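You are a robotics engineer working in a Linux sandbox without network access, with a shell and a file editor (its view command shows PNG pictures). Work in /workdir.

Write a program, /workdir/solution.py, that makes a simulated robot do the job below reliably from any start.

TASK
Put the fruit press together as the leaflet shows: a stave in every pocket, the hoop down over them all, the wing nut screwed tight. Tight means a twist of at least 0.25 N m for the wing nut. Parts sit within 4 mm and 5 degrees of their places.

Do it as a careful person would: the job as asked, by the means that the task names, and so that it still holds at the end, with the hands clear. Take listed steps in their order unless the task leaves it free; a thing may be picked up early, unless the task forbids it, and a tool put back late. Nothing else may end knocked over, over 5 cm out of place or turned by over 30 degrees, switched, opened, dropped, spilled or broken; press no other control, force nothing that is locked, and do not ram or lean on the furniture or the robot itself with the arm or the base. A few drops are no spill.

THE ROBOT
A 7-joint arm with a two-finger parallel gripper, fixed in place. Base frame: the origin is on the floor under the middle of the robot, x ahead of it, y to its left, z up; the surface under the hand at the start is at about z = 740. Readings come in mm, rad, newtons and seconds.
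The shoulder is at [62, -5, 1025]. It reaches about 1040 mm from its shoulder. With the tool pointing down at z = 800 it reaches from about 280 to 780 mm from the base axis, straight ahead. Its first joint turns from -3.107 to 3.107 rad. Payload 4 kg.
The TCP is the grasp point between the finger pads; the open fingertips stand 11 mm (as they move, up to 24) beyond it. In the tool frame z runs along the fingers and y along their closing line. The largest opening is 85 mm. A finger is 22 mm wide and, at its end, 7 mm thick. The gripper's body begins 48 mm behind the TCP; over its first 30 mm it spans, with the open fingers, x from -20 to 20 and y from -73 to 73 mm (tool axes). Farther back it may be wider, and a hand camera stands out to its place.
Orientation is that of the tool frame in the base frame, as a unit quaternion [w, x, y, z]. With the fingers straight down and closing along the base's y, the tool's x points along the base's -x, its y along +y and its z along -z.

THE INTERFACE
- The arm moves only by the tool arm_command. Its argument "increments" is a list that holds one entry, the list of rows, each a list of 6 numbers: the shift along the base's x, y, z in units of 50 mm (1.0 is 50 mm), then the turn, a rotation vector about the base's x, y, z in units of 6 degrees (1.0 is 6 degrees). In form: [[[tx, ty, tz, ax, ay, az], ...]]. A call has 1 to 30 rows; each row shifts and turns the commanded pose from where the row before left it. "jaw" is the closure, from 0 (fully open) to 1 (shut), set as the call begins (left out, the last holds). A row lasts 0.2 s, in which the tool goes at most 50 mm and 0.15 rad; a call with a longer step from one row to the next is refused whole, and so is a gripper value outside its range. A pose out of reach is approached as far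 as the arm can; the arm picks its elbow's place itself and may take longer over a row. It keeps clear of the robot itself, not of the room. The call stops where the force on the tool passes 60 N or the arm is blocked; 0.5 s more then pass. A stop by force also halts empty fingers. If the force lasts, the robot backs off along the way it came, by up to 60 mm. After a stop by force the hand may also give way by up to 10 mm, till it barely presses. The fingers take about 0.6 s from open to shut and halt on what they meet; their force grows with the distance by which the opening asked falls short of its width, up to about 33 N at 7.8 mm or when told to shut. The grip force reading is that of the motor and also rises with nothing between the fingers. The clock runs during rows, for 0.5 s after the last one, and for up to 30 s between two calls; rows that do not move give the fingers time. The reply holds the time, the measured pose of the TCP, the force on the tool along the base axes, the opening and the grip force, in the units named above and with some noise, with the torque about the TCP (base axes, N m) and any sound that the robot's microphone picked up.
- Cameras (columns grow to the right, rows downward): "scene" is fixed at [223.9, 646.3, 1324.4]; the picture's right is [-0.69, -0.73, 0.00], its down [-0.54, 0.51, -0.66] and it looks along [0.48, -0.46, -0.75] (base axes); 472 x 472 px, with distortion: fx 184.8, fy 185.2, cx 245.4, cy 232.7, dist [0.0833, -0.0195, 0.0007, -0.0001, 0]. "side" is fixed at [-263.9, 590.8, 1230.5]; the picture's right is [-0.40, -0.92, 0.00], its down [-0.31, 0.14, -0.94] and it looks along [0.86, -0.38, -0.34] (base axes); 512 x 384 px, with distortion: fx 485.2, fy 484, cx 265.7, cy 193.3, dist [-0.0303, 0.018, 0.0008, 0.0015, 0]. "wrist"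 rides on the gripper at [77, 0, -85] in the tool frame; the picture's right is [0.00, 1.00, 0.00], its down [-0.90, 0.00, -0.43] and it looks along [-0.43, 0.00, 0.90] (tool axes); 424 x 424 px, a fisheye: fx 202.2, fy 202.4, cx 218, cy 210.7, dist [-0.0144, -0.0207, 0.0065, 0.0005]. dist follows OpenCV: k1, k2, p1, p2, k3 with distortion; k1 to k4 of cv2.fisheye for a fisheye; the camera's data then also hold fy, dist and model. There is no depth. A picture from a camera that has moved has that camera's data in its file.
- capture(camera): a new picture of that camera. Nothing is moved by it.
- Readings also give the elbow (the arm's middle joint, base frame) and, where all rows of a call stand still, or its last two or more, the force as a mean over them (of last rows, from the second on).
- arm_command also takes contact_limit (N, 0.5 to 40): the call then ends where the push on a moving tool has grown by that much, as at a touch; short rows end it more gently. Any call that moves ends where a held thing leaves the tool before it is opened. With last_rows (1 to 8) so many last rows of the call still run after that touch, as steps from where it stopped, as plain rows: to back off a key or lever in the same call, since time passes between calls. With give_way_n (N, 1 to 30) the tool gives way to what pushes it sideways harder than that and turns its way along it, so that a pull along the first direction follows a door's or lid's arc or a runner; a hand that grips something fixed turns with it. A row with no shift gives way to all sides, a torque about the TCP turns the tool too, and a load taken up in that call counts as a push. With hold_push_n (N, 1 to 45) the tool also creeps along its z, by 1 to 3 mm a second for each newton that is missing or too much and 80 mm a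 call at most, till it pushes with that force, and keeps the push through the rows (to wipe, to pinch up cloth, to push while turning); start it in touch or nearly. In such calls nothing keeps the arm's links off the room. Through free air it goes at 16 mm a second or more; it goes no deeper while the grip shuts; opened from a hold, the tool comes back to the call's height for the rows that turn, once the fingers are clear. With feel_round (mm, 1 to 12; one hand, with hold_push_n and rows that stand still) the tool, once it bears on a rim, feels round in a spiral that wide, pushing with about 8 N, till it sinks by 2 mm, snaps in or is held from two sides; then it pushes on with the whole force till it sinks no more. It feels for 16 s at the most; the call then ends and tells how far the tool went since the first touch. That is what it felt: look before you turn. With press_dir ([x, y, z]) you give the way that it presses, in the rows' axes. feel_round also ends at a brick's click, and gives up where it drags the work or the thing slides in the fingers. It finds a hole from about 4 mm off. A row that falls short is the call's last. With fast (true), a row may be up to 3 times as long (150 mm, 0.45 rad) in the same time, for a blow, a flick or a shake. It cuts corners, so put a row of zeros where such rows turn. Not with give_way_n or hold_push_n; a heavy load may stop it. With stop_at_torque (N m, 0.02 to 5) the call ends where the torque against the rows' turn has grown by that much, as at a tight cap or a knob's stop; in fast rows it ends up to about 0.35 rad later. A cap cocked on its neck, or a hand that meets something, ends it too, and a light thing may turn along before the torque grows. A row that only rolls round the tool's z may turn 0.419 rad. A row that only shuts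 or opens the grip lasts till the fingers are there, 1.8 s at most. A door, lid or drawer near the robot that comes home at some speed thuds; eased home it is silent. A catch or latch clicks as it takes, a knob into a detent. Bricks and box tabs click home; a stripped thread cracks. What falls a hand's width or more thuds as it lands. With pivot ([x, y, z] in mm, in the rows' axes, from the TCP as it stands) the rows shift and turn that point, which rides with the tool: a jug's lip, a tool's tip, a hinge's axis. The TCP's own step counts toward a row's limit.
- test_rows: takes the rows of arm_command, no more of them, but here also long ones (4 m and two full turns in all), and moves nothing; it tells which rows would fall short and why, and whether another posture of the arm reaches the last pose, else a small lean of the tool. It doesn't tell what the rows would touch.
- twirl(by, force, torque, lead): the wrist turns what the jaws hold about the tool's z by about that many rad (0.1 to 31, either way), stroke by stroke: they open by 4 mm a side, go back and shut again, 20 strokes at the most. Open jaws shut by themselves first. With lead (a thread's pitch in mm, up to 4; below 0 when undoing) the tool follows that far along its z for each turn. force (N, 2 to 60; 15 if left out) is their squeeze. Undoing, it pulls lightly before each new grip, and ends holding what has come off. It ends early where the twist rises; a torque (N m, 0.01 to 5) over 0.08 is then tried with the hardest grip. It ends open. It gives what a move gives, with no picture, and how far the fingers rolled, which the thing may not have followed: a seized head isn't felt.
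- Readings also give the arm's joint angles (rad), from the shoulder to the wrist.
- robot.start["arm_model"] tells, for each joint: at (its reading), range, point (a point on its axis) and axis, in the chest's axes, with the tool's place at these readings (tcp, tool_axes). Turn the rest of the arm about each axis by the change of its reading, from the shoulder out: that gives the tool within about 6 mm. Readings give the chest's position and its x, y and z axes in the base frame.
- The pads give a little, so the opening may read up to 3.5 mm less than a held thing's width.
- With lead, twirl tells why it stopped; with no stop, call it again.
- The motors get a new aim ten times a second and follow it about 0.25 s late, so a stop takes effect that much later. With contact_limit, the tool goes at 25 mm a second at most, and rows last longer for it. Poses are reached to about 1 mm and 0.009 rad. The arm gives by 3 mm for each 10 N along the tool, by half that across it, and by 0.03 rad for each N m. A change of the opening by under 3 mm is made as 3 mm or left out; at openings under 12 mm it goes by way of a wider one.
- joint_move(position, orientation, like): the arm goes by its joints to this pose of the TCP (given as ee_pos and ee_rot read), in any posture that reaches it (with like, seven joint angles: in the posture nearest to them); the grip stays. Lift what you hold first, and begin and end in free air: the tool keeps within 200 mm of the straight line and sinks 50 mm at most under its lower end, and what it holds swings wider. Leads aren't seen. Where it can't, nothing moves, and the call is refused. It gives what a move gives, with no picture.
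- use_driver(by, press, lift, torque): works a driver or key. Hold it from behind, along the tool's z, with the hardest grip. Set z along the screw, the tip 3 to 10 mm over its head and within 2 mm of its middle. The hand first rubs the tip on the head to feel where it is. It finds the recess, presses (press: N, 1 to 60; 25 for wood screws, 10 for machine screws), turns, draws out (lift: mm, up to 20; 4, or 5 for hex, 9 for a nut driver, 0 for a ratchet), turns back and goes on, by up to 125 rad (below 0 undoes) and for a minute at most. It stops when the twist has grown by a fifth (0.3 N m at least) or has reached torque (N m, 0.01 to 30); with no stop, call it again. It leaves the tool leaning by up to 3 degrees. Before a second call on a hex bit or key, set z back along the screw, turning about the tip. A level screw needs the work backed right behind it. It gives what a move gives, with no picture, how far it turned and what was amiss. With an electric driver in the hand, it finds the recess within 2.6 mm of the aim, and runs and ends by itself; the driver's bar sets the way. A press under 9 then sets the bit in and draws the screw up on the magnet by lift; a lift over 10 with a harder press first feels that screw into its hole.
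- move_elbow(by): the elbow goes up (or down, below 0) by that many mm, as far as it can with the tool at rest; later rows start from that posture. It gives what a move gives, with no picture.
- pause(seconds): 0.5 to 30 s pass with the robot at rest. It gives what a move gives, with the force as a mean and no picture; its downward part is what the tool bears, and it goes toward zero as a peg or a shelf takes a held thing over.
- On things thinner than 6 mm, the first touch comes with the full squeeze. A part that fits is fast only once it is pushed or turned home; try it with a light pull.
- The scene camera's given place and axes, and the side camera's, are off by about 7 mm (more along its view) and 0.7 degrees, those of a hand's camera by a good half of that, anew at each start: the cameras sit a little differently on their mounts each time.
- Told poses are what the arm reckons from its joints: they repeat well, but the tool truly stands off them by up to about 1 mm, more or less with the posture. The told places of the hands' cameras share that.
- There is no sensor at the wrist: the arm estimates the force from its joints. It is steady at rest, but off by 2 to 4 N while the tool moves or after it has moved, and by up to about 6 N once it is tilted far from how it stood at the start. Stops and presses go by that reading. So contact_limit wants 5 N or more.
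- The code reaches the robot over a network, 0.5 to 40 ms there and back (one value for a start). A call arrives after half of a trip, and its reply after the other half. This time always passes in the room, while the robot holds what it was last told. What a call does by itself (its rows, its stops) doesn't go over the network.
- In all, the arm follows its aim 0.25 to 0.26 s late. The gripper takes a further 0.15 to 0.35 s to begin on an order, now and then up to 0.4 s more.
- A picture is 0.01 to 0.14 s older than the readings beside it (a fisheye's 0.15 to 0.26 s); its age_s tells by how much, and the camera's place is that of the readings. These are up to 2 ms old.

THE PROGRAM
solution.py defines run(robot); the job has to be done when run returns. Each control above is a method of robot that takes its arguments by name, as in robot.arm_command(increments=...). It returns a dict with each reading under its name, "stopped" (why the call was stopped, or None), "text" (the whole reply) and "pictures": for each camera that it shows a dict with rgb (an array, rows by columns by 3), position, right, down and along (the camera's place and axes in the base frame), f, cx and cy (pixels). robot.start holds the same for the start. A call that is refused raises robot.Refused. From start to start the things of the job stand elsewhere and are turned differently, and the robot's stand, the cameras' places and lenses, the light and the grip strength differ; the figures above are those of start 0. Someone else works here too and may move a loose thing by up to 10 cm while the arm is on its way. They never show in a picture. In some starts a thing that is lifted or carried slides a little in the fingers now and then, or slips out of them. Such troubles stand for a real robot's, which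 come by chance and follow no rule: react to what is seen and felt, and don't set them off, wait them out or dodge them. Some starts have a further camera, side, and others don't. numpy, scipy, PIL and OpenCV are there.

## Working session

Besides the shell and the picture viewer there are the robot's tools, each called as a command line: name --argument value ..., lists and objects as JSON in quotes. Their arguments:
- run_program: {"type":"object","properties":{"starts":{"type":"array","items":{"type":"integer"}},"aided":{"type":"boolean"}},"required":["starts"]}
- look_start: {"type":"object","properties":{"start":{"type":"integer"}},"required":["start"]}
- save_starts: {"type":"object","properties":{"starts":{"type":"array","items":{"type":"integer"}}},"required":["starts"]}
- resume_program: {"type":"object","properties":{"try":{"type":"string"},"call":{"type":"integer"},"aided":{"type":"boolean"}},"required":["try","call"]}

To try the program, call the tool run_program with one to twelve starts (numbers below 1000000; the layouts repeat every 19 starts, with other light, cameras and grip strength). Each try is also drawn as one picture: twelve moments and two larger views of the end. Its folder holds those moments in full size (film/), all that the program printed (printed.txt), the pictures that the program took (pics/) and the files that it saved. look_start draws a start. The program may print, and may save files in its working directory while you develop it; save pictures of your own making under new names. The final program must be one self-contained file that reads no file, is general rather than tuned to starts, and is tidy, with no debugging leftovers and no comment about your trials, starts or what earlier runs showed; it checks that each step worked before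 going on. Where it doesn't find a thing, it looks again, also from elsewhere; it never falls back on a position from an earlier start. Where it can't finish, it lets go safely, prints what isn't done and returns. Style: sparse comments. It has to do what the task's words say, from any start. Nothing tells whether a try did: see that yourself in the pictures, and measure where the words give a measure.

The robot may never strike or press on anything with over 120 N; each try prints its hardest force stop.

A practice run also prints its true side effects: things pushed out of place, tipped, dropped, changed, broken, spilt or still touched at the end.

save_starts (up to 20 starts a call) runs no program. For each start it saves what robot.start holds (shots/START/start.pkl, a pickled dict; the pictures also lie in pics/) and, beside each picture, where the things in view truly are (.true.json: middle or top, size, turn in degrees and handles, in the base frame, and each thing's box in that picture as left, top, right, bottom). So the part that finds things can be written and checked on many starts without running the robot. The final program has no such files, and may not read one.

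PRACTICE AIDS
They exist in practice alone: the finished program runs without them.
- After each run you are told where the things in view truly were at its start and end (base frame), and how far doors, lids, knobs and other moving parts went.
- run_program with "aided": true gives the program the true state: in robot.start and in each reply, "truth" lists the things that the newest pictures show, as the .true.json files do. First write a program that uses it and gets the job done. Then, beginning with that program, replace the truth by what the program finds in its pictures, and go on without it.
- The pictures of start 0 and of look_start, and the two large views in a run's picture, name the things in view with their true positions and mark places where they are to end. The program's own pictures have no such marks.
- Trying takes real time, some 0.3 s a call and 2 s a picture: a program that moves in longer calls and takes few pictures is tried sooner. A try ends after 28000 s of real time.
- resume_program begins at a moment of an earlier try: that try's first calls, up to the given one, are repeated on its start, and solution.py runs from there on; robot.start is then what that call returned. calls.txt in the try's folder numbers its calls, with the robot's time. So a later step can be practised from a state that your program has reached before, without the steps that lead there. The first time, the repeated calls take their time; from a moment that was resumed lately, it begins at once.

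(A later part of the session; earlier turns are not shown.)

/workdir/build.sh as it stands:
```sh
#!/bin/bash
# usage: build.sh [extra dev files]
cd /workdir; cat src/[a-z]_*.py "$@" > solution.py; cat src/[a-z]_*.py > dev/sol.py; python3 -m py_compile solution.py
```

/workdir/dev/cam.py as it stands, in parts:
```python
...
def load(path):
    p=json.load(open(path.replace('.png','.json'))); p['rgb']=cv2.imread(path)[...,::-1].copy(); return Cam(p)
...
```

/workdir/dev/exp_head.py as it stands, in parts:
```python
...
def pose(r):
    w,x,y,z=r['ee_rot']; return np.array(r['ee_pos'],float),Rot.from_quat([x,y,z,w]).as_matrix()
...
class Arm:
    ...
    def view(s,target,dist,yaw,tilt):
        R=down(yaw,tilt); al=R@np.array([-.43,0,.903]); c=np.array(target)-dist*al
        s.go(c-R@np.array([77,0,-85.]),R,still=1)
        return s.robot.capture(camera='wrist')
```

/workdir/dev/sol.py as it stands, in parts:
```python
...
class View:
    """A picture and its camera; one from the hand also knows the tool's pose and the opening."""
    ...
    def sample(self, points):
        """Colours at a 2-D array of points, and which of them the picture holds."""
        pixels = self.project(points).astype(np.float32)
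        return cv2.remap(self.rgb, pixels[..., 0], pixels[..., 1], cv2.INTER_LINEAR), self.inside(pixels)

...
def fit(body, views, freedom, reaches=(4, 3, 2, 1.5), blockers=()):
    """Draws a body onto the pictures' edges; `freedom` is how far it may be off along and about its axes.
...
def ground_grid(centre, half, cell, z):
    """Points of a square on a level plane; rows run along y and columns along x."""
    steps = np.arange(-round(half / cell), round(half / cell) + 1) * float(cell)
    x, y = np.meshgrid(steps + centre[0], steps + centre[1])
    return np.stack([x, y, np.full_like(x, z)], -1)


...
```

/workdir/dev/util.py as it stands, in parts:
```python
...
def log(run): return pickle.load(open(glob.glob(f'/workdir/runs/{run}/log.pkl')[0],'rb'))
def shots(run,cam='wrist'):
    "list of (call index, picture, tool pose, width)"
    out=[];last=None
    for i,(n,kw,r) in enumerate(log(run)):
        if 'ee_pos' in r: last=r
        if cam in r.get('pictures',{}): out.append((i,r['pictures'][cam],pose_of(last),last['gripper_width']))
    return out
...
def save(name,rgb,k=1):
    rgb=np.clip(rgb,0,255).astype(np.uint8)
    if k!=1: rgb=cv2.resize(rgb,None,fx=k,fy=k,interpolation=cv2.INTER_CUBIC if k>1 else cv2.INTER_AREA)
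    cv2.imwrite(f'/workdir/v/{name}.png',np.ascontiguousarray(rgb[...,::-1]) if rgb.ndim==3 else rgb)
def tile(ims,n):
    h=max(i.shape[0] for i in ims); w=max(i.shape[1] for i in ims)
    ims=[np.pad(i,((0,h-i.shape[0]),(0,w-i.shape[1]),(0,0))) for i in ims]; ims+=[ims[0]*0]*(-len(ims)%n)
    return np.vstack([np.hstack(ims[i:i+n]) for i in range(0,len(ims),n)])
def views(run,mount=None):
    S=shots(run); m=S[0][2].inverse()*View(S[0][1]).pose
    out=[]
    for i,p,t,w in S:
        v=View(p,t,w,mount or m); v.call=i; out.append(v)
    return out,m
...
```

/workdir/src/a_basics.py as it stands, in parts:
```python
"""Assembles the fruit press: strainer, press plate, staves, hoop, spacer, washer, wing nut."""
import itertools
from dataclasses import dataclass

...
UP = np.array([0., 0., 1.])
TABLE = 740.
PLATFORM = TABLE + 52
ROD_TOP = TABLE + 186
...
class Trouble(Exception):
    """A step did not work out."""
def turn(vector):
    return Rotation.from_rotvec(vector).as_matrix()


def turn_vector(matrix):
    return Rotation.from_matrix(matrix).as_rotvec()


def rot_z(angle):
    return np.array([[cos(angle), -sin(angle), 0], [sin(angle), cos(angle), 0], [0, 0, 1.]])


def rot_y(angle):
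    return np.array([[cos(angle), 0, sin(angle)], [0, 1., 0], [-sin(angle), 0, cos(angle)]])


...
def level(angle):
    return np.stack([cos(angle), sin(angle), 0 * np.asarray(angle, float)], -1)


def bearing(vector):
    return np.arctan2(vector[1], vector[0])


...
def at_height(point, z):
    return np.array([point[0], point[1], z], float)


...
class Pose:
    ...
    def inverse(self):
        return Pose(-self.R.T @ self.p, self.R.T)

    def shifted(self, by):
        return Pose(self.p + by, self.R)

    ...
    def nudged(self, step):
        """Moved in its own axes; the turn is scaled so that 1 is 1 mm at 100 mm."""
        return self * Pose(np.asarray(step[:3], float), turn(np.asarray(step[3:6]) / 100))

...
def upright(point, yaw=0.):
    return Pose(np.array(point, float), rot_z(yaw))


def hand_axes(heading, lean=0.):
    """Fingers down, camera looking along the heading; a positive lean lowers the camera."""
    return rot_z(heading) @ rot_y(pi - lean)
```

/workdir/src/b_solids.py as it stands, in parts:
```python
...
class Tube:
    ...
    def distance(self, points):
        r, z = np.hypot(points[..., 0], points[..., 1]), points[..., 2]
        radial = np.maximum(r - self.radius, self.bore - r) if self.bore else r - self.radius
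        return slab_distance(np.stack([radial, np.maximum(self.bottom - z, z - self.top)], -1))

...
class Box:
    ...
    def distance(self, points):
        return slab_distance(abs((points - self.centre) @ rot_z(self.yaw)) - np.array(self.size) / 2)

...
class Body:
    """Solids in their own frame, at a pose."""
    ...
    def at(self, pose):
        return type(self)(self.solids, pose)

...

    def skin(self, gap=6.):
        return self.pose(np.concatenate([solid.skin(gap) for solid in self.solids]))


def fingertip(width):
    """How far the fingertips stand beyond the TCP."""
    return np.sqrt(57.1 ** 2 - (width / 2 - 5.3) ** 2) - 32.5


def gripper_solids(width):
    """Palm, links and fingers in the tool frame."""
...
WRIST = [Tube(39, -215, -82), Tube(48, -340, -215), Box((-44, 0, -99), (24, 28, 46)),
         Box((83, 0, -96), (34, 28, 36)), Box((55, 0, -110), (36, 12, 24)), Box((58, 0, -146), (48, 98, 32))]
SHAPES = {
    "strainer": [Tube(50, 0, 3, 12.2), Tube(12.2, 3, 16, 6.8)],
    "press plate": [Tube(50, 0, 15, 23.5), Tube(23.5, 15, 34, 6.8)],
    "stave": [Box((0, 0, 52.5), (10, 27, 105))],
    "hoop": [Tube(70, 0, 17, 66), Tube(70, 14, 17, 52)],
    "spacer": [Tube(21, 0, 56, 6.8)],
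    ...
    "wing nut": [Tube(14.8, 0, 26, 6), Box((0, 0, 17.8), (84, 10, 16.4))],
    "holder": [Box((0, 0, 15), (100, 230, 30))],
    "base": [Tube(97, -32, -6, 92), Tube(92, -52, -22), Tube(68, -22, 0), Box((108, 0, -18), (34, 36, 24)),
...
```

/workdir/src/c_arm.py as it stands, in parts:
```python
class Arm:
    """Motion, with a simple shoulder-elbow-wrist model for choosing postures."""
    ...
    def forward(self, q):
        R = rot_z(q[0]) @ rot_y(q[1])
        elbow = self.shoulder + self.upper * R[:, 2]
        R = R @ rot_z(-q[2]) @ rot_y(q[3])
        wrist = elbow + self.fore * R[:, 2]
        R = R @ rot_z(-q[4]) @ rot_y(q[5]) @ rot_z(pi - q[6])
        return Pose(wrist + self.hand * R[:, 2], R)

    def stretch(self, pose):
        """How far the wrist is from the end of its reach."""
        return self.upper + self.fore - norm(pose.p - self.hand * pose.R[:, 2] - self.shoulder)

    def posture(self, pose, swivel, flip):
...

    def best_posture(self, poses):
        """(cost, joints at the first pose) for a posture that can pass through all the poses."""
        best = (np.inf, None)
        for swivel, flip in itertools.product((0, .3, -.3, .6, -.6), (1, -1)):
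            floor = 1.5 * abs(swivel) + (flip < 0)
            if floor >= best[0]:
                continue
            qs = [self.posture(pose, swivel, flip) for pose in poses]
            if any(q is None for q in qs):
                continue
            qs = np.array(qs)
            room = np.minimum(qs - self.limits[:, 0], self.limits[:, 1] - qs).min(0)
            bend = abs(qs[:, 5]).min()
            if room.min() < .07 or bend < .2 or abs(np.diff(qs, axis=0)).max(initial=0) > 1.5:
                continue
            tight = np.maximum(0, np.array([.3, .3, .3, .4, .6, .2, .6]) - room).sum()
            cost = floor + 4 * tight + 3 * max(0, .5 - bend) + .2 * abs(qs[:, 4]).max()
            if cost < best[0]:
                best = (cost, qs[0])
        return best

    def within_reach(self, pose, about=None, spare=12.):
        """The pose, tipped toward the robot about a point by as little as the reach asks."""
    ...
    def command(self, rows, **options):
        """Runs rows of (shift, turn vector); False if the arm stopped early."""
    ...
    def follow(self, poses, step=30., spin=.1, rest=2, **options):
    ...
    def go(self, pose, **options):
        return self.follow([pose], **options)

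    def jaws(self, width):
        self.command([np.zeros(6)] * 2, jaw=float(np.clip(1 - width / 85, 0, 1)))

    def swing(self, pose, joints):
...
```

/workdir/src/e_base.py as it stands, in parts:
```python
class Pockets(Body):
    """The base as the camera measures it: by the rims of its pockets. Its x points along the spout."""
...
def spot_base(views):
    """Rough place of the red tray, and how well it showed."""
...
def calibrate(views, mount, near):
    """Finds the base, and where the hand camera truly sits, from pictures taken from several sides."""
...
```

View /workdir/v/t.png

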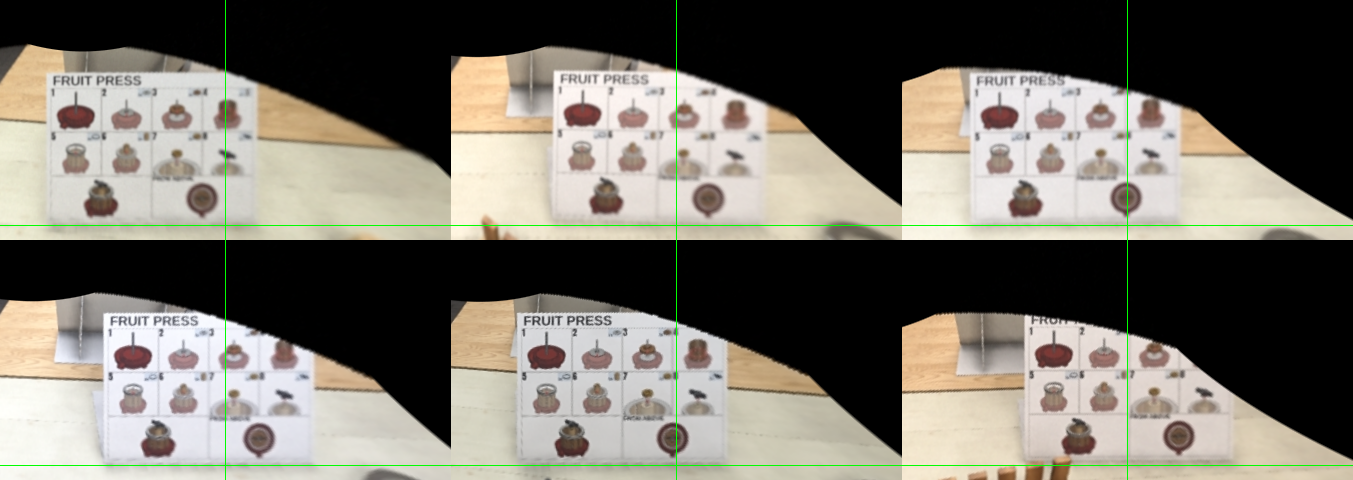

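```bash
cd /workdir; python3 - <<'E'
s=open('src/a_basics.py').read()
s=s.replace("import itertools\n","import functools\nimport itertools\n")
open('src/a_basics.py','w').write(s)
s=open('src/b_solids.py').read()
s=s.replace('''    def skin(self, gap=6.):
        return self.pose(np.concatenate([solid.skin(gap) for solid in self.solids]))
''','''    def skin(self, gap=6.):
        return self.pose(np.concatenate([solid.skin(gap) for solid in self.solids]))

    @functools.cached_property
    def bounds(self):
        points = self.skin(30)
        return points.min(0) - 45, points.max(0) + 45
''')
s=s.replace('''    "holder":''','''    "leaflet": [Box((-153, 0, -10), (316, 440, 30))],
    "holder":''')
s+='''@functools.lru_cache
def hand_skin(width):
    """Points on the hand in the tool frame, and the room that each of them wants."""
    points = np.concatenate([solid.skin(6) for solid in gripper_solids(width)] + [solid.skin(12) for solid in WRIST])
    return points, np.interp(-points[:, 2], (0, 40, 90, 300), (0, 1, 4, 12))


'''
open('src/b_solids.py','w').write(s)
s=open('src/e_base.py').read()
s+='''def spot_leaflet(views, base):
    """The leaflet stands behind the base, sloping; it is found by three dark drawings on it."""
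    sheet = ground_grid((0, 0), 560, 8, 0)[:, 32:71]
    pattern = sum(np.exp(-norm(sheet[44:97] - [x, y, 0], axis=-1) ** 2 / 900)
                  for x, y in ((-233, -153), (-52, -102), (-53, 100))).astype(np.float32)
    best = (-1, None)
    for away, yaw in itertools.product(range(150, 270, 10), radians(np.arange(-12, 13, 3))):
        plane = base.pose * Pose(np.array([-away, 0, TABLE - PLATFORM]), rot_z(yaw) @ rot_y(pi / 3))
        samples = [view.sample(plane(sheet)) for view in views]
        dark = sum(seen * (rgb[..., 1] < 110) * (rgb[..., 0] > 1.1 * rgb[..., 1] + 5) for rgb, seen in samples)
        score = cv2.matchTemplate(dark.astype(np.float32), pattern, cv2.TM_CCOEFF)[:, 0]
        if score.max() > best[0]:
            best = (score.max(), plane.nudged([0, sheet[26 + score.argmax(), 0, 1], 0, 0, 0, 0]))
    return Body(SHAPES["leaflet"], best[1])


'''
open('src/e_base.py','w').write(s)
E
cat > src/g_cell.py <<'E'
class Cell:
    """The arm among the things on the table: what stands where, and how to get past it."""

    def __init__(self, robot):
        self.robot, self.arm = robot, Arm(robot)
        self.mount = self.arm.pose.inverse() * View(robot.start["pictures"]["wrist"]).pose
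        self.things, self.table = {}, TABLE
        self.load = None

    def look(self):
        picture = self.robot.capture(camera="wrist")["pictures"]["wrist"]
        return View(picture, self.arm.pose, self.arm.width, self.mount)

    def others(self, *skip):
        return [body for name, body in self.things.items() if name not in skip]

    def clearance(self, tools, width, load=None, skip=()):
        """The least room, up to 40 mm, that the hand and its load have at some tool poses."""
        local, wanted = hand_skin(round(width))
        if load:
            skin = load.skin()
            local, wanted = np.r_[local, skin], np.r_[wanted, np.zeros(len(skin))]
        least = 40.
        for tool in tools:
            points = tool(local)
            low, high = points.min(0), points.max(0)
            least = min(least, (points[:, 2] - wanted).min() - self.table + 8)
            for body in self.others(*skip):
                if (low < body.bounds[1]).all() and (high > body.bounds[0]).all():
                    near = ((points > body.bounds[0]) & (points < body.bounds[1])).all(1)
                    least = (body.distance(points[near]) - wanted[near]).min(initial=least)
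        return least

    def choose(self, options, width, skip=(), room=1.):
        """(cost, poses) for the best of (penalty, tool poses) by posture and clearance."""
        ranked = []
        for penalty, poses in options:
            cost, joints = self.arm.best_posture(poses)
            spare = min(self.arm.stretch(pose) for pose in poses)
            if joints is not None and spare > 4:
                ranked.append((penalty + cost + .08 * abs(joints - self.arm.joints).max() + 6 / spare, poses))
        best = (np.inf, None)
        for cost, poses in sorted(ranked, key=lambda entry: entry[0]):
            if cost >= best[0]:
                break
            clear = self.clearance(between(poses), width, skip=skip)
            if clear >= room and cost + .2 * max(0, 9 - clear) < best[0]:
                best = (cost + .2 * max(0, 9 - clear), poses)
        return best

    def raised(self, pose, height):
        return self.arm.within_reach(pose.shifted(max(0, height - pose.p[2]) * UP), spare=4 + 8 * (height > pose.p[2]))

    def move(self, poses, **options):
        """A move through free air; any stop is trouble."""
        if not self.arm.follow(poses, **options):
            raise Trouble(f"the arm stopped: {self.arm.stopped or 'it fell short'}")

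    def travel(self, poses):
        """Over everything to the first pose, in a posture from which the others can be reached."""
        arm, goal = self.arm, poses[0]
        for height in range(800, 1320, 40):
            start, entry = self.raised(arm.aim, height), self.raised(goal, height)
            end = arm.best_posture([entry, *poses])[1]
            begin = arm.like(start)
            if end is None or begin is None:
                continue
            steps = np.linspace(0, 1, 4 + int(14 * abs(end - begin).max()))[:, None]
            path = [arm.forward(q) for q in begin + steps * (end - begin)]
            if self.clearance(path, arm.width, self.load) < 18:
                continue
            if start.p[2] > arm.aim.p[2] + 1:
                self.move([start], rest=0)
            if arm.swing(entry, end):
                return self.move([goal])
            if arm.stopped:
                raise Trouble(f"the arm stopped: {arm.stopped}")
        raise Trouble("no free way")


def between(poses, gap=12.):
    """The poses, with others in even steps between them."""
    steps = poses[:1]
    for a, b in zip(poses, poses[1:]):
        twist = turn_vector(b.R @ a.R.T)
        for share in np.linspace(0, 1, 2 + int((norm(b.p - a.p) + 150 * norm(twist)) / gap))[1:]:
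            steps.append(Pose(a.p + share * (b.p - a.p), turn(share * twist) @ a.R))
    return steps


def pinch(point, heading, lean, width, inset=2.):
    """Tool pose whose fingertips, at an opening, reach down to a point with their lowest corner."""
    R = hand_axes(heading, lean)
    corner = R @ [11 * np.clip(lean / .25, -1, 1), 0, fingertip(width)]
    lowest = fingertip(width) * cos(lean) + 11 * abs(sin(lean))
    return Pose(point - at_height(corner, -lowest) - inset * np.clip(lean / .25, -1, 1) * level(heading), R)


E
python3 - <<'E'
s=open('/workdir/src/c_arm.py').read()
s=s.replace('''    def best_posture(self''','''    def like(self, pose):
        """The posture at a pose that is nearest to the present one."""
        qs = [self.posture(pose, swivel, np.sign(self.joints[5]) or 1) for swivel in np.linspace(-.9, .9, 13)]
        return min((q for q in qs if q is not None), key=lambda q: norm((q - self.joints)[[0, 2]]), default=None)

    def best_posture(self''')
open('/workdir/src/c_arm.py','w').write(s)
E
cat > dev/record.py <<'E'


# ---- development only
import pickle as _pickle, time as _time, sys as _sys
np.set_printoptions(suppress=True,precision=2,linewidth=200)
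_LOG=open('notes.txt','w',buffering=1); _N=[0]
def say(*a): print(f'[{_N[0]}]',*a,file=_LOG)
class _Rec:
    def __init__(s, robot):
        s._r = robot; s.start = robot.start; s.Refused = robot.Refused; s.log = [('start', {}, robot.start)]
    def __getattr__(s, name):
        f = getattr(s._r, name)
        def call(**kw):
            _N[0] += 1
            try: r = f(**kw)
            except s.Refused as e:
                say('REFUSED',name,e); s.log.append((name,kw,{'refused':str(e)})); raise
            s.log.append((name, kw, r))
            if r.get('stopped'): say('stopped:',r['stopped'])
            snd=[l for l in r['text'].split('\n') if l.lower().startswith(('sound','heard','micro'))]
            if snd: say(snd)
            return r
        return call
_run = run
def run(robot):
    rec = _Rec(robot); t = _time.time(); c = _time.process_time()
    try:
        _run(rec)
    except Exception:
        import traceback; say(traceback.format_exc()); print('EXCEPTION',traceback.format_exc()[-300:])
    finally:
        _pickle.dump(rec.log, open('log.pkl', 'wb')); print('calls %d real %.0f s cpu %.0f s' % (_N[0],_time.time() - t, _time.process_time() - c))
E
cat > dev/common.py <<'E'
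NAMES={'strainer disc':'strainer','press plate':'press plate','oak stave':'stave','top hoop':'hoop','spacer block':'spacer','thrust washer':'washer','wing nut':'wing nut','stave holder':'holder'}
def true_things(tr):
    out={};k=0
    if isinstance(tr,dict): tr=tr['things']
    for t in tr:
        if t['name'] not in NAMES: continue
        n=NAMES[t['name']]; b=Body(SHAPES[n],upright([*t['centre'][:2],t['foot_top_z'][0]],radians(t['yaw']+(90 if n in('stave','holder') else 0))))
        if n=='stave': n=f'stave {k}'; k+=1
        out[n]=b
    if 'holder' not in out and k==10:
        st=[out[f'stave {i}'] for i in range(10)]; out['holder']=Body(SHAPES['holder'],upright(at_height(np.mean([s.pose.p for s in st],0),740),st[0].pose.yaw))
    return out
def aided_survey(c):
    arm=c.arm; robot=c.robot
    near,s=spot_base([View(p) for p in robot.start['pictures'].values()])
    c.things['base']=Pockets(SHAPES['base'],upright(at_height(near,PLATFORM)))
    az=bearing(near-arm.shoulder); u,v=level(az),level(az+pi/2); V=[]
    for a,b,z,h,l in [(-100,0,1230,180,-30),(-130,280,1200,205,-30),(-60,-280,1200,155,-35),(-60,-90,1100,90,0),(-150,-70,1050,25,10),(-130,80,1000,-35,35),(-60,90,1100,-90,0)]:
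        R=hand_axes(az+radians(h),radians(l)); pose=arm.within_reach(Pose(at_height(near+a*u+b*v,z)-R@c.mount.p,R))
        c.travel([pose]); V.append(c.look())
    base,c.mount=calibrate(V,c.mount,near); c.things['base']=base; c.table=base.pose.p[2]-52
    c.things['leaflet']=spot_leaflet(V[:3],base); say('base',base.pose.p,np.degrees(base.pose.yaw),'leaflet',(base.pose.inverse()*c.things['leaflet'].pose).p)
    c.things.update(true_things(robot.start['truth']))
    return V
def st(c,tag=''):
    a=c.arm; say(tag,'p',a.pose.p,'aim-p',a.aim.p-a.pose.p,'rot',turn_vector(a.aim.R@a.pose.R.T)*100,'F',a.force,'M',a.reply['moment'],'w',a.width,a.reply['gripper_force'],'t',a.reply['time'])
def tell(c,*names):
    tr=c.robot.log[-1][2].get('truth',[])
    if isinstance(tr,dict): tr=tr['things']
    for t in tr:
        if NAMES.get(t['name']) in names: say('   truth',t['name'],t['centre'],t['foot_top_z'],'yaw',t['yaw'],'tilt',t['tilt'])
def dump(c,tag):
    _pickle.dump((_N[0],{k:(type(b).__name__,b.pose.p,b.pose.R) for k,b in c.things.items()},c.mount.p,c.mount.R,c.table),open(f'state_{tag}.pkl','wb'))
def restore(robot,run,tag):
    n,th,p,R,table=_pickle.load(open(f'/workdir/runs/{run}/state_{tag}.pkl','rb'))
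    s0=_pickle.load(open(f'/workdir/shots/0/start.pkl','rb'))
    robot.start.setdefault('arm_model',s0['arm_model']); pics=robot.start.get('pictures') or {}; pics.setdefault('wrist',s0['pictures']['wrist']); robot.start['pictures']=pics
    c=Cell(robot); c.mount=Pose(p,R); c.table=table
    for k,(t,p,R) in th.items(): c.things[k]=globals()[t](SHAPES['stave' if k.startswith('stave') else k],Pose(p,R))
    return c
E
cat > dev/e1.py <<'E'
def ring(c,name,lean,width,low,seat):
    arm=c.arm; body=c.things[name]; base=c.things['base']
    H=radians(np.arange(0,360,10))
    def opts(p,up): return [(0,[g.shifted(up*UP),g]) for g in (pinch(p+low*UP,h,lean,width) for h in H)]
    cost,poses=c.choose(opts(body.pose.p,60),width+18,skip=[name]); say(name,'pick cost',cost)
    arm.jaws(width+18); c.travel(poses); v=c.look(); st(c,'hover')
    new,q=fit(body.at(upright(at_height(body.pose.p,c.table))),[v],(5,5,0,0,0,0),blockers=c.others(name)); say('fit',new.pose.p-body.pose.p,q)
    g=poses[1].shifted(new.pose.p-body.pose.p); body=new
    c.move([g.shifted(15*UP)]); arm.go(g,step=3,contact_limit=8); st(c,'down'); c.look()
    arm.jaws(0); st(c,'shut'); grip=arm.pose.inverse()*body.pose; del c.things[name]; c.load=body.at(grip)
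    c.move([arm.aim.shifted(70*UP)]); st(c,'lifted'); v=c.look(); tell(c,name)
    new,q=fit(body.at(arm.pose*grip),[v],(3,1,3,3,6,0)); d=(arm.pose*grip).inverse()*new.pose; say('inhand',new.pose.p,d.p,turn_vector(d.R)*100,q)
    top=ROD_TOP-PLATFORM
    o=[]
    for h in H:
        g=pinch(base.pose.p+low*UP,h,lean,width); o.append((0,[g.shifted((top+25)*UP),g.shifted(seat*UP)]))
    cost,poses=c.choose(o,width+8); say('place cost',cost, c.clearance(between(poses),width+8))
    c.travel(poses); c.move([poses[0].shifted(-17*UP)]); st(c,'over rod'); v=c.look(); tell(c,name)
    new,q=fit(body.at(arm.pose*grip),[v],(3,1,3,3,6,0)); d=(arm.pose*grip).inverse()*new.pose; say('inhand',new.pose.p,d.p,turn_vector(d.R)*100,q)
    b2,q=fit(base,[v],(2,2,2,0,0,0),(2,1.5),blockers=[new]); say('base here',b2.pose.p-base.pose.p,q)
    ok=arm.go(arm.aim.shifted(-30*UP),step=2,contact_limit=8); st(c,'onto'); c.look(); tell(c,name)
    if ok:
        ok=arm.go(poses[1].shifted(12*UP),step=5,contact_limit=12); st(c,'slid')
        ok=arm.go(poses[1].shifted(-8*UP),step=1.5,contact_limit=8); st(c,'seated'); say(arm.reply['text']); 
        arm.command([np.zeros(6)]*3); st(c,'still'); c.look(); tell(c,name)
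        arm.command([np.r_[0,0,1,0,0,0]]+[np.zeros(6)]*3); st(c,'up1')
        arm.jaws(width+10); st(c,'open'); c.load=None
        back=arm.aim.shifted(-25*arm.aim.R[:,2]); c.move([back,back.shifted((950-back.p[2])*UP+0)]); c.look(); tell(c,name)
        c.things[name]=body.at(upright(base.pose.p+seat*UP))
    else: raise Trouble('blocked')
def run(robot):
    import os; say(os.getcwd(),os.path.exists('/workdir/shots/0/start.pkl'))
    c=Cell(robot); aided_survey(c); dump(c,'survey')
    ring(c,'strainer',radians(37),24.4,4.5,0); dump(c,'strainer')
    ring(c,'press plate',radians(30),47,17,16); dump(c,'plate')
E
./build.sh dev/common.py dev/e1.py dev/record.py; cd dev; python3 - <<'E'
from util import *
for s in (0,5,8,9,10,14):
    base,mount=pickle.load(open(f'cal{s}.pkl','rb')); V,_=views(f'004_start{s}',mount)
    l=spot_leaflet(V[1:4],base); d=base.pose.inverse()*l.pose; print(s,d.p,np.degrees(d.yaw))
print(len(hand_skin(40)[0]))
E
```

```text
0 [-177.47 -142.23  -52.  ] 8.999999999999998
5 [-168.33  -31.96  -52.  ] 2.999999999999997
8 [-209.97  -95.47  -52.  ] 6.0
9 [-198.33  -31.96  -52.  ] 3.0000000000000004
10 [-183.73 -102.72  -52.  ] 9.00000000000001
14 [-180.    8.  -52.] -1.1074546559932936e-15
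3070
```

run_program --starts '[0]' --aided true

```text
start 0: the program ran to its end; ended at 63 s after 31 calls; force stops 0; side effects: fp strainer is still touched; picture: runs/005_start0/film.png
truly, at the start (base frame, mm): oak stave middle [274.0, 397.0, 800.0], turned -37.0 degrees; oak stave middle [309.0, 370.0, 800.0], turned -37.0 degrees; oak stave middle [344.0, 344.0, 800.0], turned -37.0 degrees; oak stave middle [379.0, 318.0, 800.0], turned -37.0 degrees; oak stave middle [415.0, 291.0, 800.0], turned -37.0 degrees; oak stave middle [309.0, 445.0, 800.0], turned -37.0 degrees; oak stave middle [345.0, 418.0, 800.0], turned -37.0 degrees; oak stave middle [380.0, 392.0, 800.0], turned -37.0 degrees; oak stave middle [415.0, 366.0, 800.0], turned -37.0 degrees; oak stave middle [450.0, 339.0, 800.0], turned -37.0 degrees; strainer disc middle [464.0, 144.0, 748.0], turned 41.0 degrees; press plate middle [756.0, 0.0, 757.0], turned -144.0 degrees; spacer block middle [887.0, 217.0, 768.0], turned -61.0 degrees; thrust washer middle [575.0, 11.0, 745.0], turned 153.0 degrees; top hoop middle [979.0, 59.0, 748.0], turned -15.0 degrees; wing nut middle [675.0, 127.0, 753.0], turned -147.0 degrees
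truly, at the end (base frame, mm): oak stave middle [274.0, 397.0, 800.0], turned -37.0 degrees; oak stave middle [309.0, 370.0, 800.0], turned -37.0 degrees; oak stave middle [344.0, 344.0, 800.0], turned -37.0 degrees; oak stave middle [379.0, 318.0, 800.0], turned -37.0 degrees; oak stave middle [415.0, 291.0, 800.0], turned -37.0 degrees; oak stave middle [309.0, 445.0, 800.0], turned -37.0 degrees; oak stave middle [345.0, 418.0, 800.0], turned -37.0 degrees; oak stave middle [380.0, 392.0, 800.0], turned -37.0 degrees; oak stave middle [415.0, 366.0, 800.0], turned -37.0 degrees; oak stave middle [450.0, 339.0, 800.0], turned -37.0 degrees; strainer disc middle [465.0, 144.0, 818.0], turned 48.0 degrees; press plate middle [756.0, 0.0, 757.0], turned -144.0 degrees; spacer block middle [887.0, 217.0, 768.0], turned -61.0 degrees; thrust washer middle [575.0, 11.0, 745.0], turned 153.0 degrees; top hoop middle [979.0, 59.0, 748.0], turned -15.0 degrees; wing nut middle [675.0, 127.0, 753.0], turned -147.0 degrees
EXCEPTION oose(o,width+8); say('place cost',cost, c.clearance(between(poses),width+8))
                                                                       ~~~~~~~^^^^^^^
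  File "solution.py", line 684, in between
    steps = poses[:1]
            ~~~~~^^^^
TypeError: 'NoneType' object is not subscriptable

calls 31 real 45 s cpu 2 s
```

```bash
cd /workdir; cat runs/005_start0/notes.txt | head -30; cd dev; python3 - <<'E'
from util import *
S=shots('005_start0'); save('t',tile([p['rgb'] for i,p,t,w in S[-3:]],3),1.4)
E
```

```text
[0] /workdir/runs/005_start0 True
[21] base [636.54 240.57 791.36] -135.12228303188633 leaflet [-177.47 -142.23  -52.  ]
[21] strainer pick cost 0.25260800064646155
[25] hover p [471.  141.4 829.9] aim-p [ 0.3  -0.06  0.53] rot [-0.26  0.14 -0.25] F [-0.4 -1.3  0.8] M [0.13, -0.24, -0.19] w 42.4 0.1 t 56.7
[25] fit [-1.66  0.2  -0.64] 0.6417337380943147
[27] down p [469.8 141.3 769.5] aim-p [-0.16  0.24  0.29] rot [-0.26  0.14 -0.25] F [-0.8 -1.1  1. ] M [0.01, -0.35, -0.13] w 42.4 0.1 t 60.2
[29] shut p [469.8 141.4 769.6] aim-p [-0.16  0.14  0.19] rot [-0.24  0.21 -0.29] F [-0.9 -0.9  1.1] M [-0.01, -0.32, -0.16] w 23.9 32.8 t 61.6
[30] lifted p [469.7 141.4 839.7] aim-p [-0.06  0.14  0.09] rot [-0.26  0.14 -0.25] F [-0.6 -1.7 -0.9] M [0.17, -0.26, -0.22] w 23.9 32.9 t 63.1
[31]    truth strainer disc [465.0, 144.0, 818.0] [810.0, 826.0] yaw 48.0 tilt 0
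[31] inhand [462.4  143.82 809.72] [ 0.18 -0.38  0.26] [-0.39 -0.46  0.  ] 0.6732769016671317
[31] Traceback (most recent call last):
  File "solution.py", line 802, in run
    _run(rec)
    ~~~~^^^^^
  File "solution.py", line 773, in run
    ring(c,'strainer',radians(37),24.4,4.5,0); dump(c,'strainer')
    ~~~~^^^^^^^^^^^^^^^^^^^^^^^^^^^^^^^^^^^^^
  File "solution.py", line 756, in ring
    cost,poses=c.choose(o,width+8); say('place cost',cost, c.clearance(between(poses),width+8))
                                                                       ~~~~~~~^^^^^^^
  File "solution.py", line 684, in between
    steps = poses[:1]
            ~~~~~^^^^
TypeError: 'NoneType' object is not subscriptable
```

View /workdir/v/t.png

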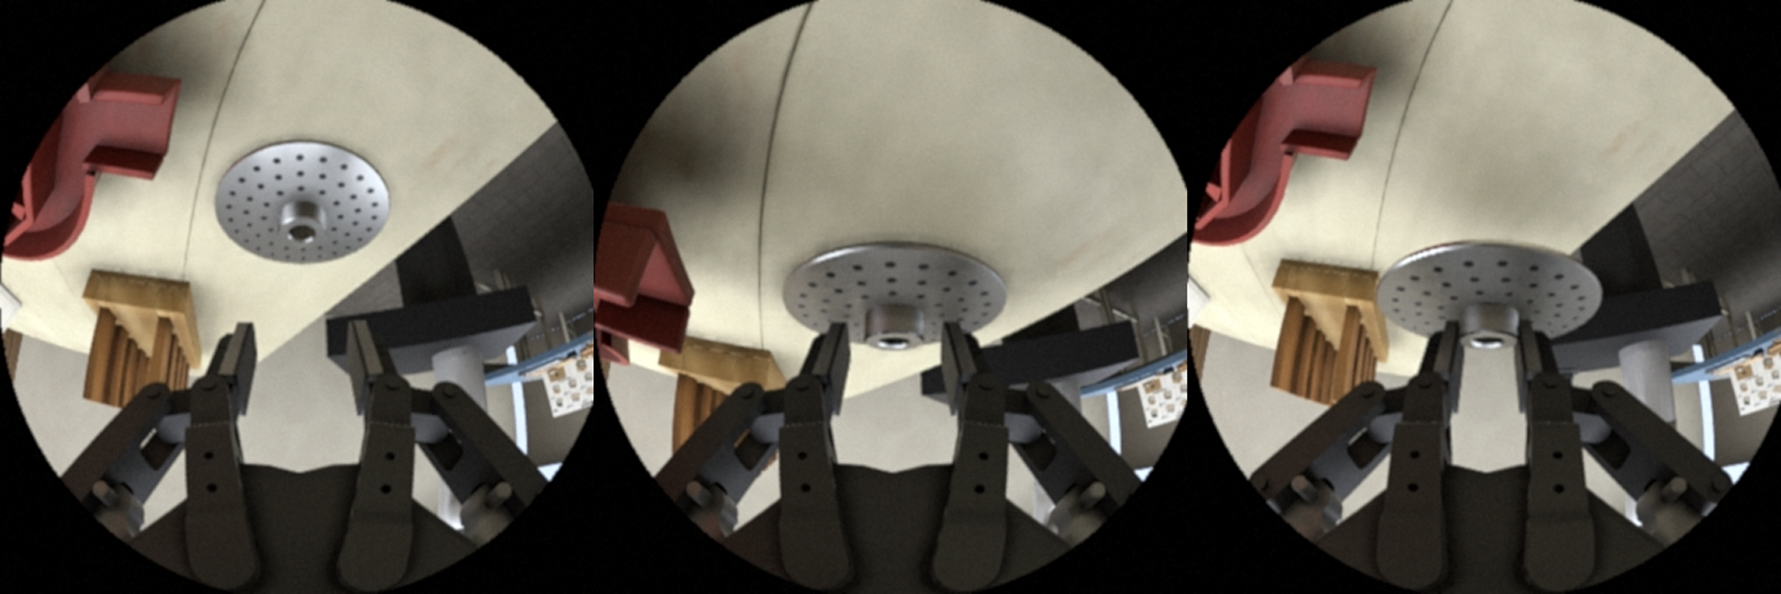

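```bash
cd /workdir/dev; python3 - <<'E'
from util import *
base=Body(SHAPES['base'],upright([0,0,792]))
for name,w,low,seat in (('strainer',24.4,4.5,0),('plate',47,17,16)):
  for lean in range(24,52,3):
    out=[]
    for s in gripper_solids(w+8)[:1]+WRIST[:3]:
        out.append(min(base.distance(pinch(base.pose.p+(low+seat+dz)*UP,0,radians(lean),w)(s.skin(2))).min() for dz in range(0,130,5)))
    print(name,lean,np.round(out,1))
E
```

```text
strainer 24 [ -3.4  -5.7 119.3  -5.8]
strainer 27 [  0.7  -0.3 122.   -5.7]
strainer 30 [  4.7   5.8 125.1  -5.3]
strainer 33 [  8.8  11.9 128.7  -5.6]
strainer 36 [ 12.8  18.  132.8   0.7]
strainer 39 [ 16.7  24.  137.4   7. ]
strainer 42 [ 20.6  29.9 142.4  13.2]
strainer 45 [ 24.4  35.7 147.8  19.5]
strainer 48 [ 28.2  41.5 153.5  25.6]
strainer 51 [ 31.8  47.1 159.5  31.7]
plate 24 [ -4.4   9.8 142.7   5.7]
plate 27 [ -0.5  11.8 144.8   5.9]
plate 30 [  3.5  14.2 147.2   8.2]
plate 33 [  7.4  16.8 149.7  10.8]
plate 36 [ 11.3  20.5 152.6  13.6]
plate 39 [ 15.1  24.9 155.6  16.6]
plate 42 [ 18.9  29.7 159.   19.9]
plate 45 [ 22.6  34.8 162.7  23.4]
plate 48 [ 26.3  39.9 166.6  27.6]
plate 51 [ 29.8  45.2 170.8  32.2]
```

```bash
cd /workdir; python3 - <<'E'
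s=open('dev/e1.py').read()
s=s[:s.index('def run')]+'''def run(robot):
    c=restore(robot,'005_start0','survey')
    ring(c,'strainer',radians(39),24.4,4.5,0); dump(c,'strainer')
    ring(c,'press plate',radians(33),47,17,16); dump(c,'plate')
'''
open('dev/e1.py','w').write(s)
E
./build.sh dev/common.py dev/e1.py dev/record.py
```

```text
(no output)
```

resume_program --try "005_start0" --call 20 --aided true

```text
start 0: the program ran to its end; ended at 123 s after 50 calls; force stops 0; side effects: none; picture: runs/006_start0/film.png
truly, at the start (base frame, mm): oak stave middle [274.0, 397.0, 800.0], turned -37.0 degrees; oak stave middle [309.0, 370.0, 800.0], turned -37.0 degrees; oak stave middle [344.0, 344.0, 800.0], turned -37.0 degrees; oak stave middle [379.0, 318.0, 800.0], turned -37.0 degrees; oak stave middle [415.0, 291.0, 800.0], turned -37.0 degrees; oak stave middle [309.0, 445.0, 800.0], turned -37.0 degrees; oak stave middle [345.0, 418.0, 800.0], turned -37.0 degrees; oak stave middle [380.0, 392.0, 800.0], turned -37.0 degrees; oak stave middle [415.0, 366.0, 800.0], turned -37.0 degrees; oak stave middle [450.0, 339.0, 800.0], turned -37.0 degrees; strainer disc middle [464.0, 144.0, 748.0], turned 41.0 degrees; press plate middle [756.0, 0.0, 757.0], turned -144.0 degrees; spacer block middle [887.0, 217.0, 768.0], turned -61.0 degrees; thrust washer middle [575.0, 11.0, 745.0], turned 153.0 degrees; top hoop middle [979.0, 59.0, 748.0], turned -15.0 degrees; wing nut middle [675.0, 127.0, 753.0], turned -147.0 degrees
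truly, at the end (base frame, mm): oak stave middle [274.0, 397.0, 800.0], turned -37.0 degrees; oak stave middle [309.0, 370.0, 800.0], turned -37.0 degrees; oak stave middle [344.0, 344.0, 800.0], turned -37.0 degrees; oak stave middle [379.0, 318.0, 800.0], turned -37.0 degrees; oak stave middle [415.0, 291.0, 800.0], turned -37.0 degrees; oak stave middle [309.0, 445.0, 800.0], turned -37.0 degrees; oak stave middle [345.0, 418.0, 800.0], turned -37.0 degrees; oak stave middle [380.0, 392.0, 800.0], turned -37.0 degrees; oak stave middle [415.0, 366.0, 800.0], turned -37.0 degrees; oak stave middle [450.0, 339.0, 800.0], turned -37.0 degrees; strainer disc middle [637.0, 240.0, 800.0], turned -12.0 degrees; press plate middle [637.0, 240.0, 825.0], turned -113.0 degrees; spacer block middle [887.0, 217.0, 768.0], turned -61.0 degrees; thrust washer middle [575.0, 11.0, 745.0], turned 153.0 degrees; top hoop middle [979.0, 59.0, 748.0], turned -15.0 degrees; wing nut middle [675.0, 127.0, 753.0], turned -147.0 degrees
calls 50 real 83 s cpu 2 s
```

```bash
cd /workdir; ls runs; cat runs/006*/notes.txt | cut -c1-220
```

```text
002_start0
003_start2
004_start0
004_start10
004_start14
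004_start5
004_start8
004_start9
005_start0
006_start0
[0] strainer pick cost 0.2562340743642029
[4] hover p [471.9 140.4 830.3] aim-p [ 0.25  0.63 -0.08] rot [ 0.27 -0.31 -0.26] F [-1.   0.2  1.3] M [-0.06, -0.37, -0.01] w 42.4 0.0 t 55.7
[4] fit [-1.54 -0.12 -0.64] 0.6723173744856722
[6] down p [470.4 140.6 769.8] aim-p [ 0.21  0.31 -0.23] rot [ 0.27 -0.31 -0.26] F [-0.9 -0.3  0.3] M [0.0, -0.28, 0.02] w 42.4 0.2 t 59.3
[8] shut p [470.4 140.6 769.8] aim-p [ 0.21  0.31 -0.23] rot [ 0.31 -0.13 -0.25] F [-1.  -0.2  0.3] M [-0.03, -0.35, 0.01] w 23.9 32.4 t 60.6
[9] lifted p [470.6 140.8 839.9] aim-p [ 0.01  0.11 -0.33] rot [ 0.31 -0.13 -0.25] F [-0.8 -0.9 -1.7] M [0.03, -0.2, -0.17] w 23.9 32.4 t 62.1
[10]    truth strainer disc [464.0, 143.0, 818.0] [810.0, 826.0] yaw 48.0 tilt 0
[10] inhand [461.23 143.85 809.73] [-1.43 -0.23  0.27] [-0.72 -0.29 -0.  ] 0.7273095603196071
[10] place cost 1.1647743790483358 4.6310800385473225
[14] over rod p [638.4 232.  963. ] aim-p [-0.36  0.03  0.57] rot [-0.13 -0.22 -0.2 ] F [-0.1  0.3 -1.8] M [0.03, -0.02, 0.06] w 23.9 32.5 t 69.8
[15]    truth strainer disc [637.0, 240.0, 941.0] [933.0, 949.0] yaw -12.0 tilt 0
[15] inhand [636.79 241.38 932.8 ] [-0.96 -0.04  0.23] [-0.58 -0.87  0.  ] 0.7174247921572219
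[15] base here [-0.64  0.49 -0.68] 0.7429923167207079
[16] onto p [637.7 232.3 934. ] aim-p [ 0.34 -0.27 -0.43] rot [-0.39 -0.24 -0.2 ] F [ 0.   0.9 -1. ] M [0.05, -0.02, 0.13] w 23.9 33.0 t 73.8
[17]    truth strainer disc [637.0, 240.0, 912.0] [904.0, 920.0] yaw -12.0 tilt 0
[18] slid p [637.9 232.5 833.4] aim-p [ 0.14 -0.47  0.17] rot [-0.39 -0.24 -0.2 ] F [ 0.2  0.3 -1.4] M [0.2, 0.12, 0.09] w 23.9 33.1 t 78.8
[19] stopped: stopped in row 14: the force on the tool changed by as much as was asked; the commanded pose now lies on the row's line, as far along as the tool got
[19] seated p [638.1 232.6 821.7] aim-p [0. 0. 0.] rot [0. 0. 0.] F [-1.5 -1.7  0.7] M [0.22, -0.08, -0.11] w 23.9 33.4 t 82.1
[19] time: 82.1
ee_pos: [638.1, 232.6, 821.7]
ee_rot: [-0.216, 0.722, -0.605, -0.257]
ft_force: [-1.5, -1.7, 0.7]
moment: [0.22, -0.08, -0.11]
gripper_width: 23.9
gripper_force: 33.4
joint angles: [0.052, 1.021, -0.021, 1.175, -0.737, 1.157, -1.08]
elbow: [418.0, 13.9, 1245.1]
joints allow a turn about the tool's z of: [2.094, -5.061]
chest position: [-0.1, 0.1, 1024.9]
chest axes: [[1.0, 0.0, 0.0], [0.0, 1.0, 0.0], [0.0, 0.0, 1.0]]
stopped in row 14: the force on the tool changed by as much as was asked; the commanded pose now lies on the row's line, as far along as the tool got
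[20] still p [638.1 232.6 821.7] aim-p [0. 0. 0.] rot [0. 0. 0.] F [-1.2 -1.7  0.5] M [0.23, -0.04, -0.1] w 23.9 33.2 t 83.2
[21]    truth strainer disc [637.0, 240.0, 800.0] [792.0, 808.0] yaw -12.0 tilt 0
[22] up1 p [638.4 232.4 822.5] aim-p [-0.3  0.2  0.2] rot [ 0.29 -0.24 -0.1 ] F [-0.9 -1.6 -0.7] M [0.16, -0.07, -0.1] w 23.9 32.8 t 84.6
[23] open p [638.5 232.4 822.7] aim-p [-0.4  0.2  0. ] rot [ 0.32 -0.02  0.14] F [-0.8 -1.6  0.4] M [0.15, -0.07, -0.09] w 34.4 0.0 t 85.7
[25]    truth strainer disc [637.0, 240.0, 800.0] [792.0, 808.0] yaw -12.0 tilt 0
[25] press plate pick cost 0.23346562418680336
[29] hover p [753.7  -3.7 841. ] aim-p [ 0.02 -0.24  0.12] rot [-0.05 -0.22 -0.21] F [ 0.4  0.3 -0.4] M [-0.09, 0.02, 0.17] w 65.7 0.1 t 91.9
[29] fit [ 0.12  1.92 -0.64] 0.7962234784202389
[31] down p [753.6  -2.  780.5] aim-p [ 0.25 -0.02 -0.02] rot [ 0.16 -0.1  -0.33] F [ 0.8 -0.3 -0.3] M [0.05, 0.13, 0.16] w 65.7 0.0 t 95.5
[33] shut p [753.5  -2.2 780.6] aim-p [ 0.35  0.18 -0.12] rot [ 0.16 -0.1  -0.33] F [ 0.1 -0.6  0.6] M [0.11, 0.22, 0.17] w 47.6 32.6 t 97.3
[34] lifted p [754.   -1.8 850. ] aim-p [-0.15 -0.22  0.48] rot [ 0.02  0.04 -0.13] F [ 0.5 -1.2 -1.3] M [0.12, 0.08, 0.21] w 47.6 33.1 t 98.8
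[35]    truth press plate [756.0, 1.0, 827.0] [809.0, 844.0] yaw -144.0 tilt 0
[35] inhand [756.35   2.16 809.21] [-0.34 -0.22  0.45] [-0.38  0.19  0.  ] 0.6234866624976373
[35] place cost 0.7669261128052599 6.271010033131848
[39] over rod p [636.7 235.8 974.9] aim-p [-0.16  0.22 -0.42] rot [ 0.23 -0.   -0.  ] F [ 0.1 -0.9 -1.5] M [0.2, -0.03, 0.11] w 47.6 32.2 t 105.8
[40]    truth press plate [637.0, 239.0, 951.0] [934.0, 968.0] yaw -114.0 tilt 0
[40] inhand [636.74 239.95 934.24] [-0.51 -0.52  0.58] [-1.97  0.43 -0.  ] 0.6885330877769223
[40] base here [-0.69  0.82 -1.13] 0.8106784982876295
[41] onto p [636.3 236.6 944.3] aim-p [ 0.24 -0.58  0.18] rot [ 0.23 -0.   -0.  ] F [-0.3 -0.2 -1. ] M [0.13, 0.05, 0.05] w 47.6 32.7 t 109.9
[42]    truth press plate [636.0, 240.0, 921.0] [903.0, 938.0] yaw -114.0 tilt 0
[43] slid p [636.7 236.5 861.3] aim-p [-0.16 -0.48 -0.82] rot [ 0.09 -0.14 -0.04] F [-0.7  1.7  0.1] M [-0.09, 0.04, 0.02] w 47.6 32.5 t 114.2
[44] stopped: stopped in row 15: the force on the tool changed by as much as was asked; the commanded pose now lies on the row's line, as far along as the tool got
[44] seated p [636.6 236.4 848.5] aim-p [0. 0. 0.] rot [0. 0. 0.] F [1.1 0.1 0.8] M [-0.03, 0.32, 0.18] w 47.6 32.0 t 117.8
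[44] time: 117.8
ee_pos: [636.6, 236.4, 848.5]
ee_rot: [-0.2, 0.678, -0.678, -0.201]
ft_force: [1.1, 0.1, 0.8]
moment: [-0.03, 0.32, 0.18]
gripper_width: 47.6
gripper_force: 32.0
joint angles: [0.084, 0.887, -0.061, 1.307, -0.646, 0.981, -1.314]
elbow: [384.8, 22.0, 1291.0]
joints allow a turn about the tool's z of: [1.92, -5.411]
chest position: [-0.1, 0.1, 1024.9]
chest axes: [[1.0, 0.0, 0.0], [0.0, 1.0, 0.0], [0.0, 0.0, 1.0]]
stopped in row 15: the force on the tool changed by as much as was asked; the commanded pose now lies on the row's line, as far along as the tool got
[45] still p [636.6 236.5 848.5] aim-p [ 0.  -0.1  0. ] rot [0. 0. 0.] F [ 1.  -0.1  0.6] M [-0.04, 0.31, 0.18] w 47.6 32.5 t 118.9
[46]    truth press plate [636.0, 240.0, 825.0] [808.0, 842.0] yaw -113.0 tilt 0
[47] up1 p [636.5 236.6 849.5] aim-p [ 0.1 -0.2  0. ] rot [0.14 0.14 0.04] F [ 1.3  0.  -0.7] M [-0.05, 0.28, 0.16] w 47.6 32.3 t 120.2
[48] open p [636.5 236.6 849.6] aim-p [ 0.1 -0.2 -0.1] rot [0.14 0.14 0.04] F [1.4 0.  0.3] M [-0.05, 0.29, 0.17] w 56.8 0.0 t 121.5
[50]    truth press plate [637.0, 240.0, 825.0] [808.0, 842.0] yaw -113.0 tilt 0
```

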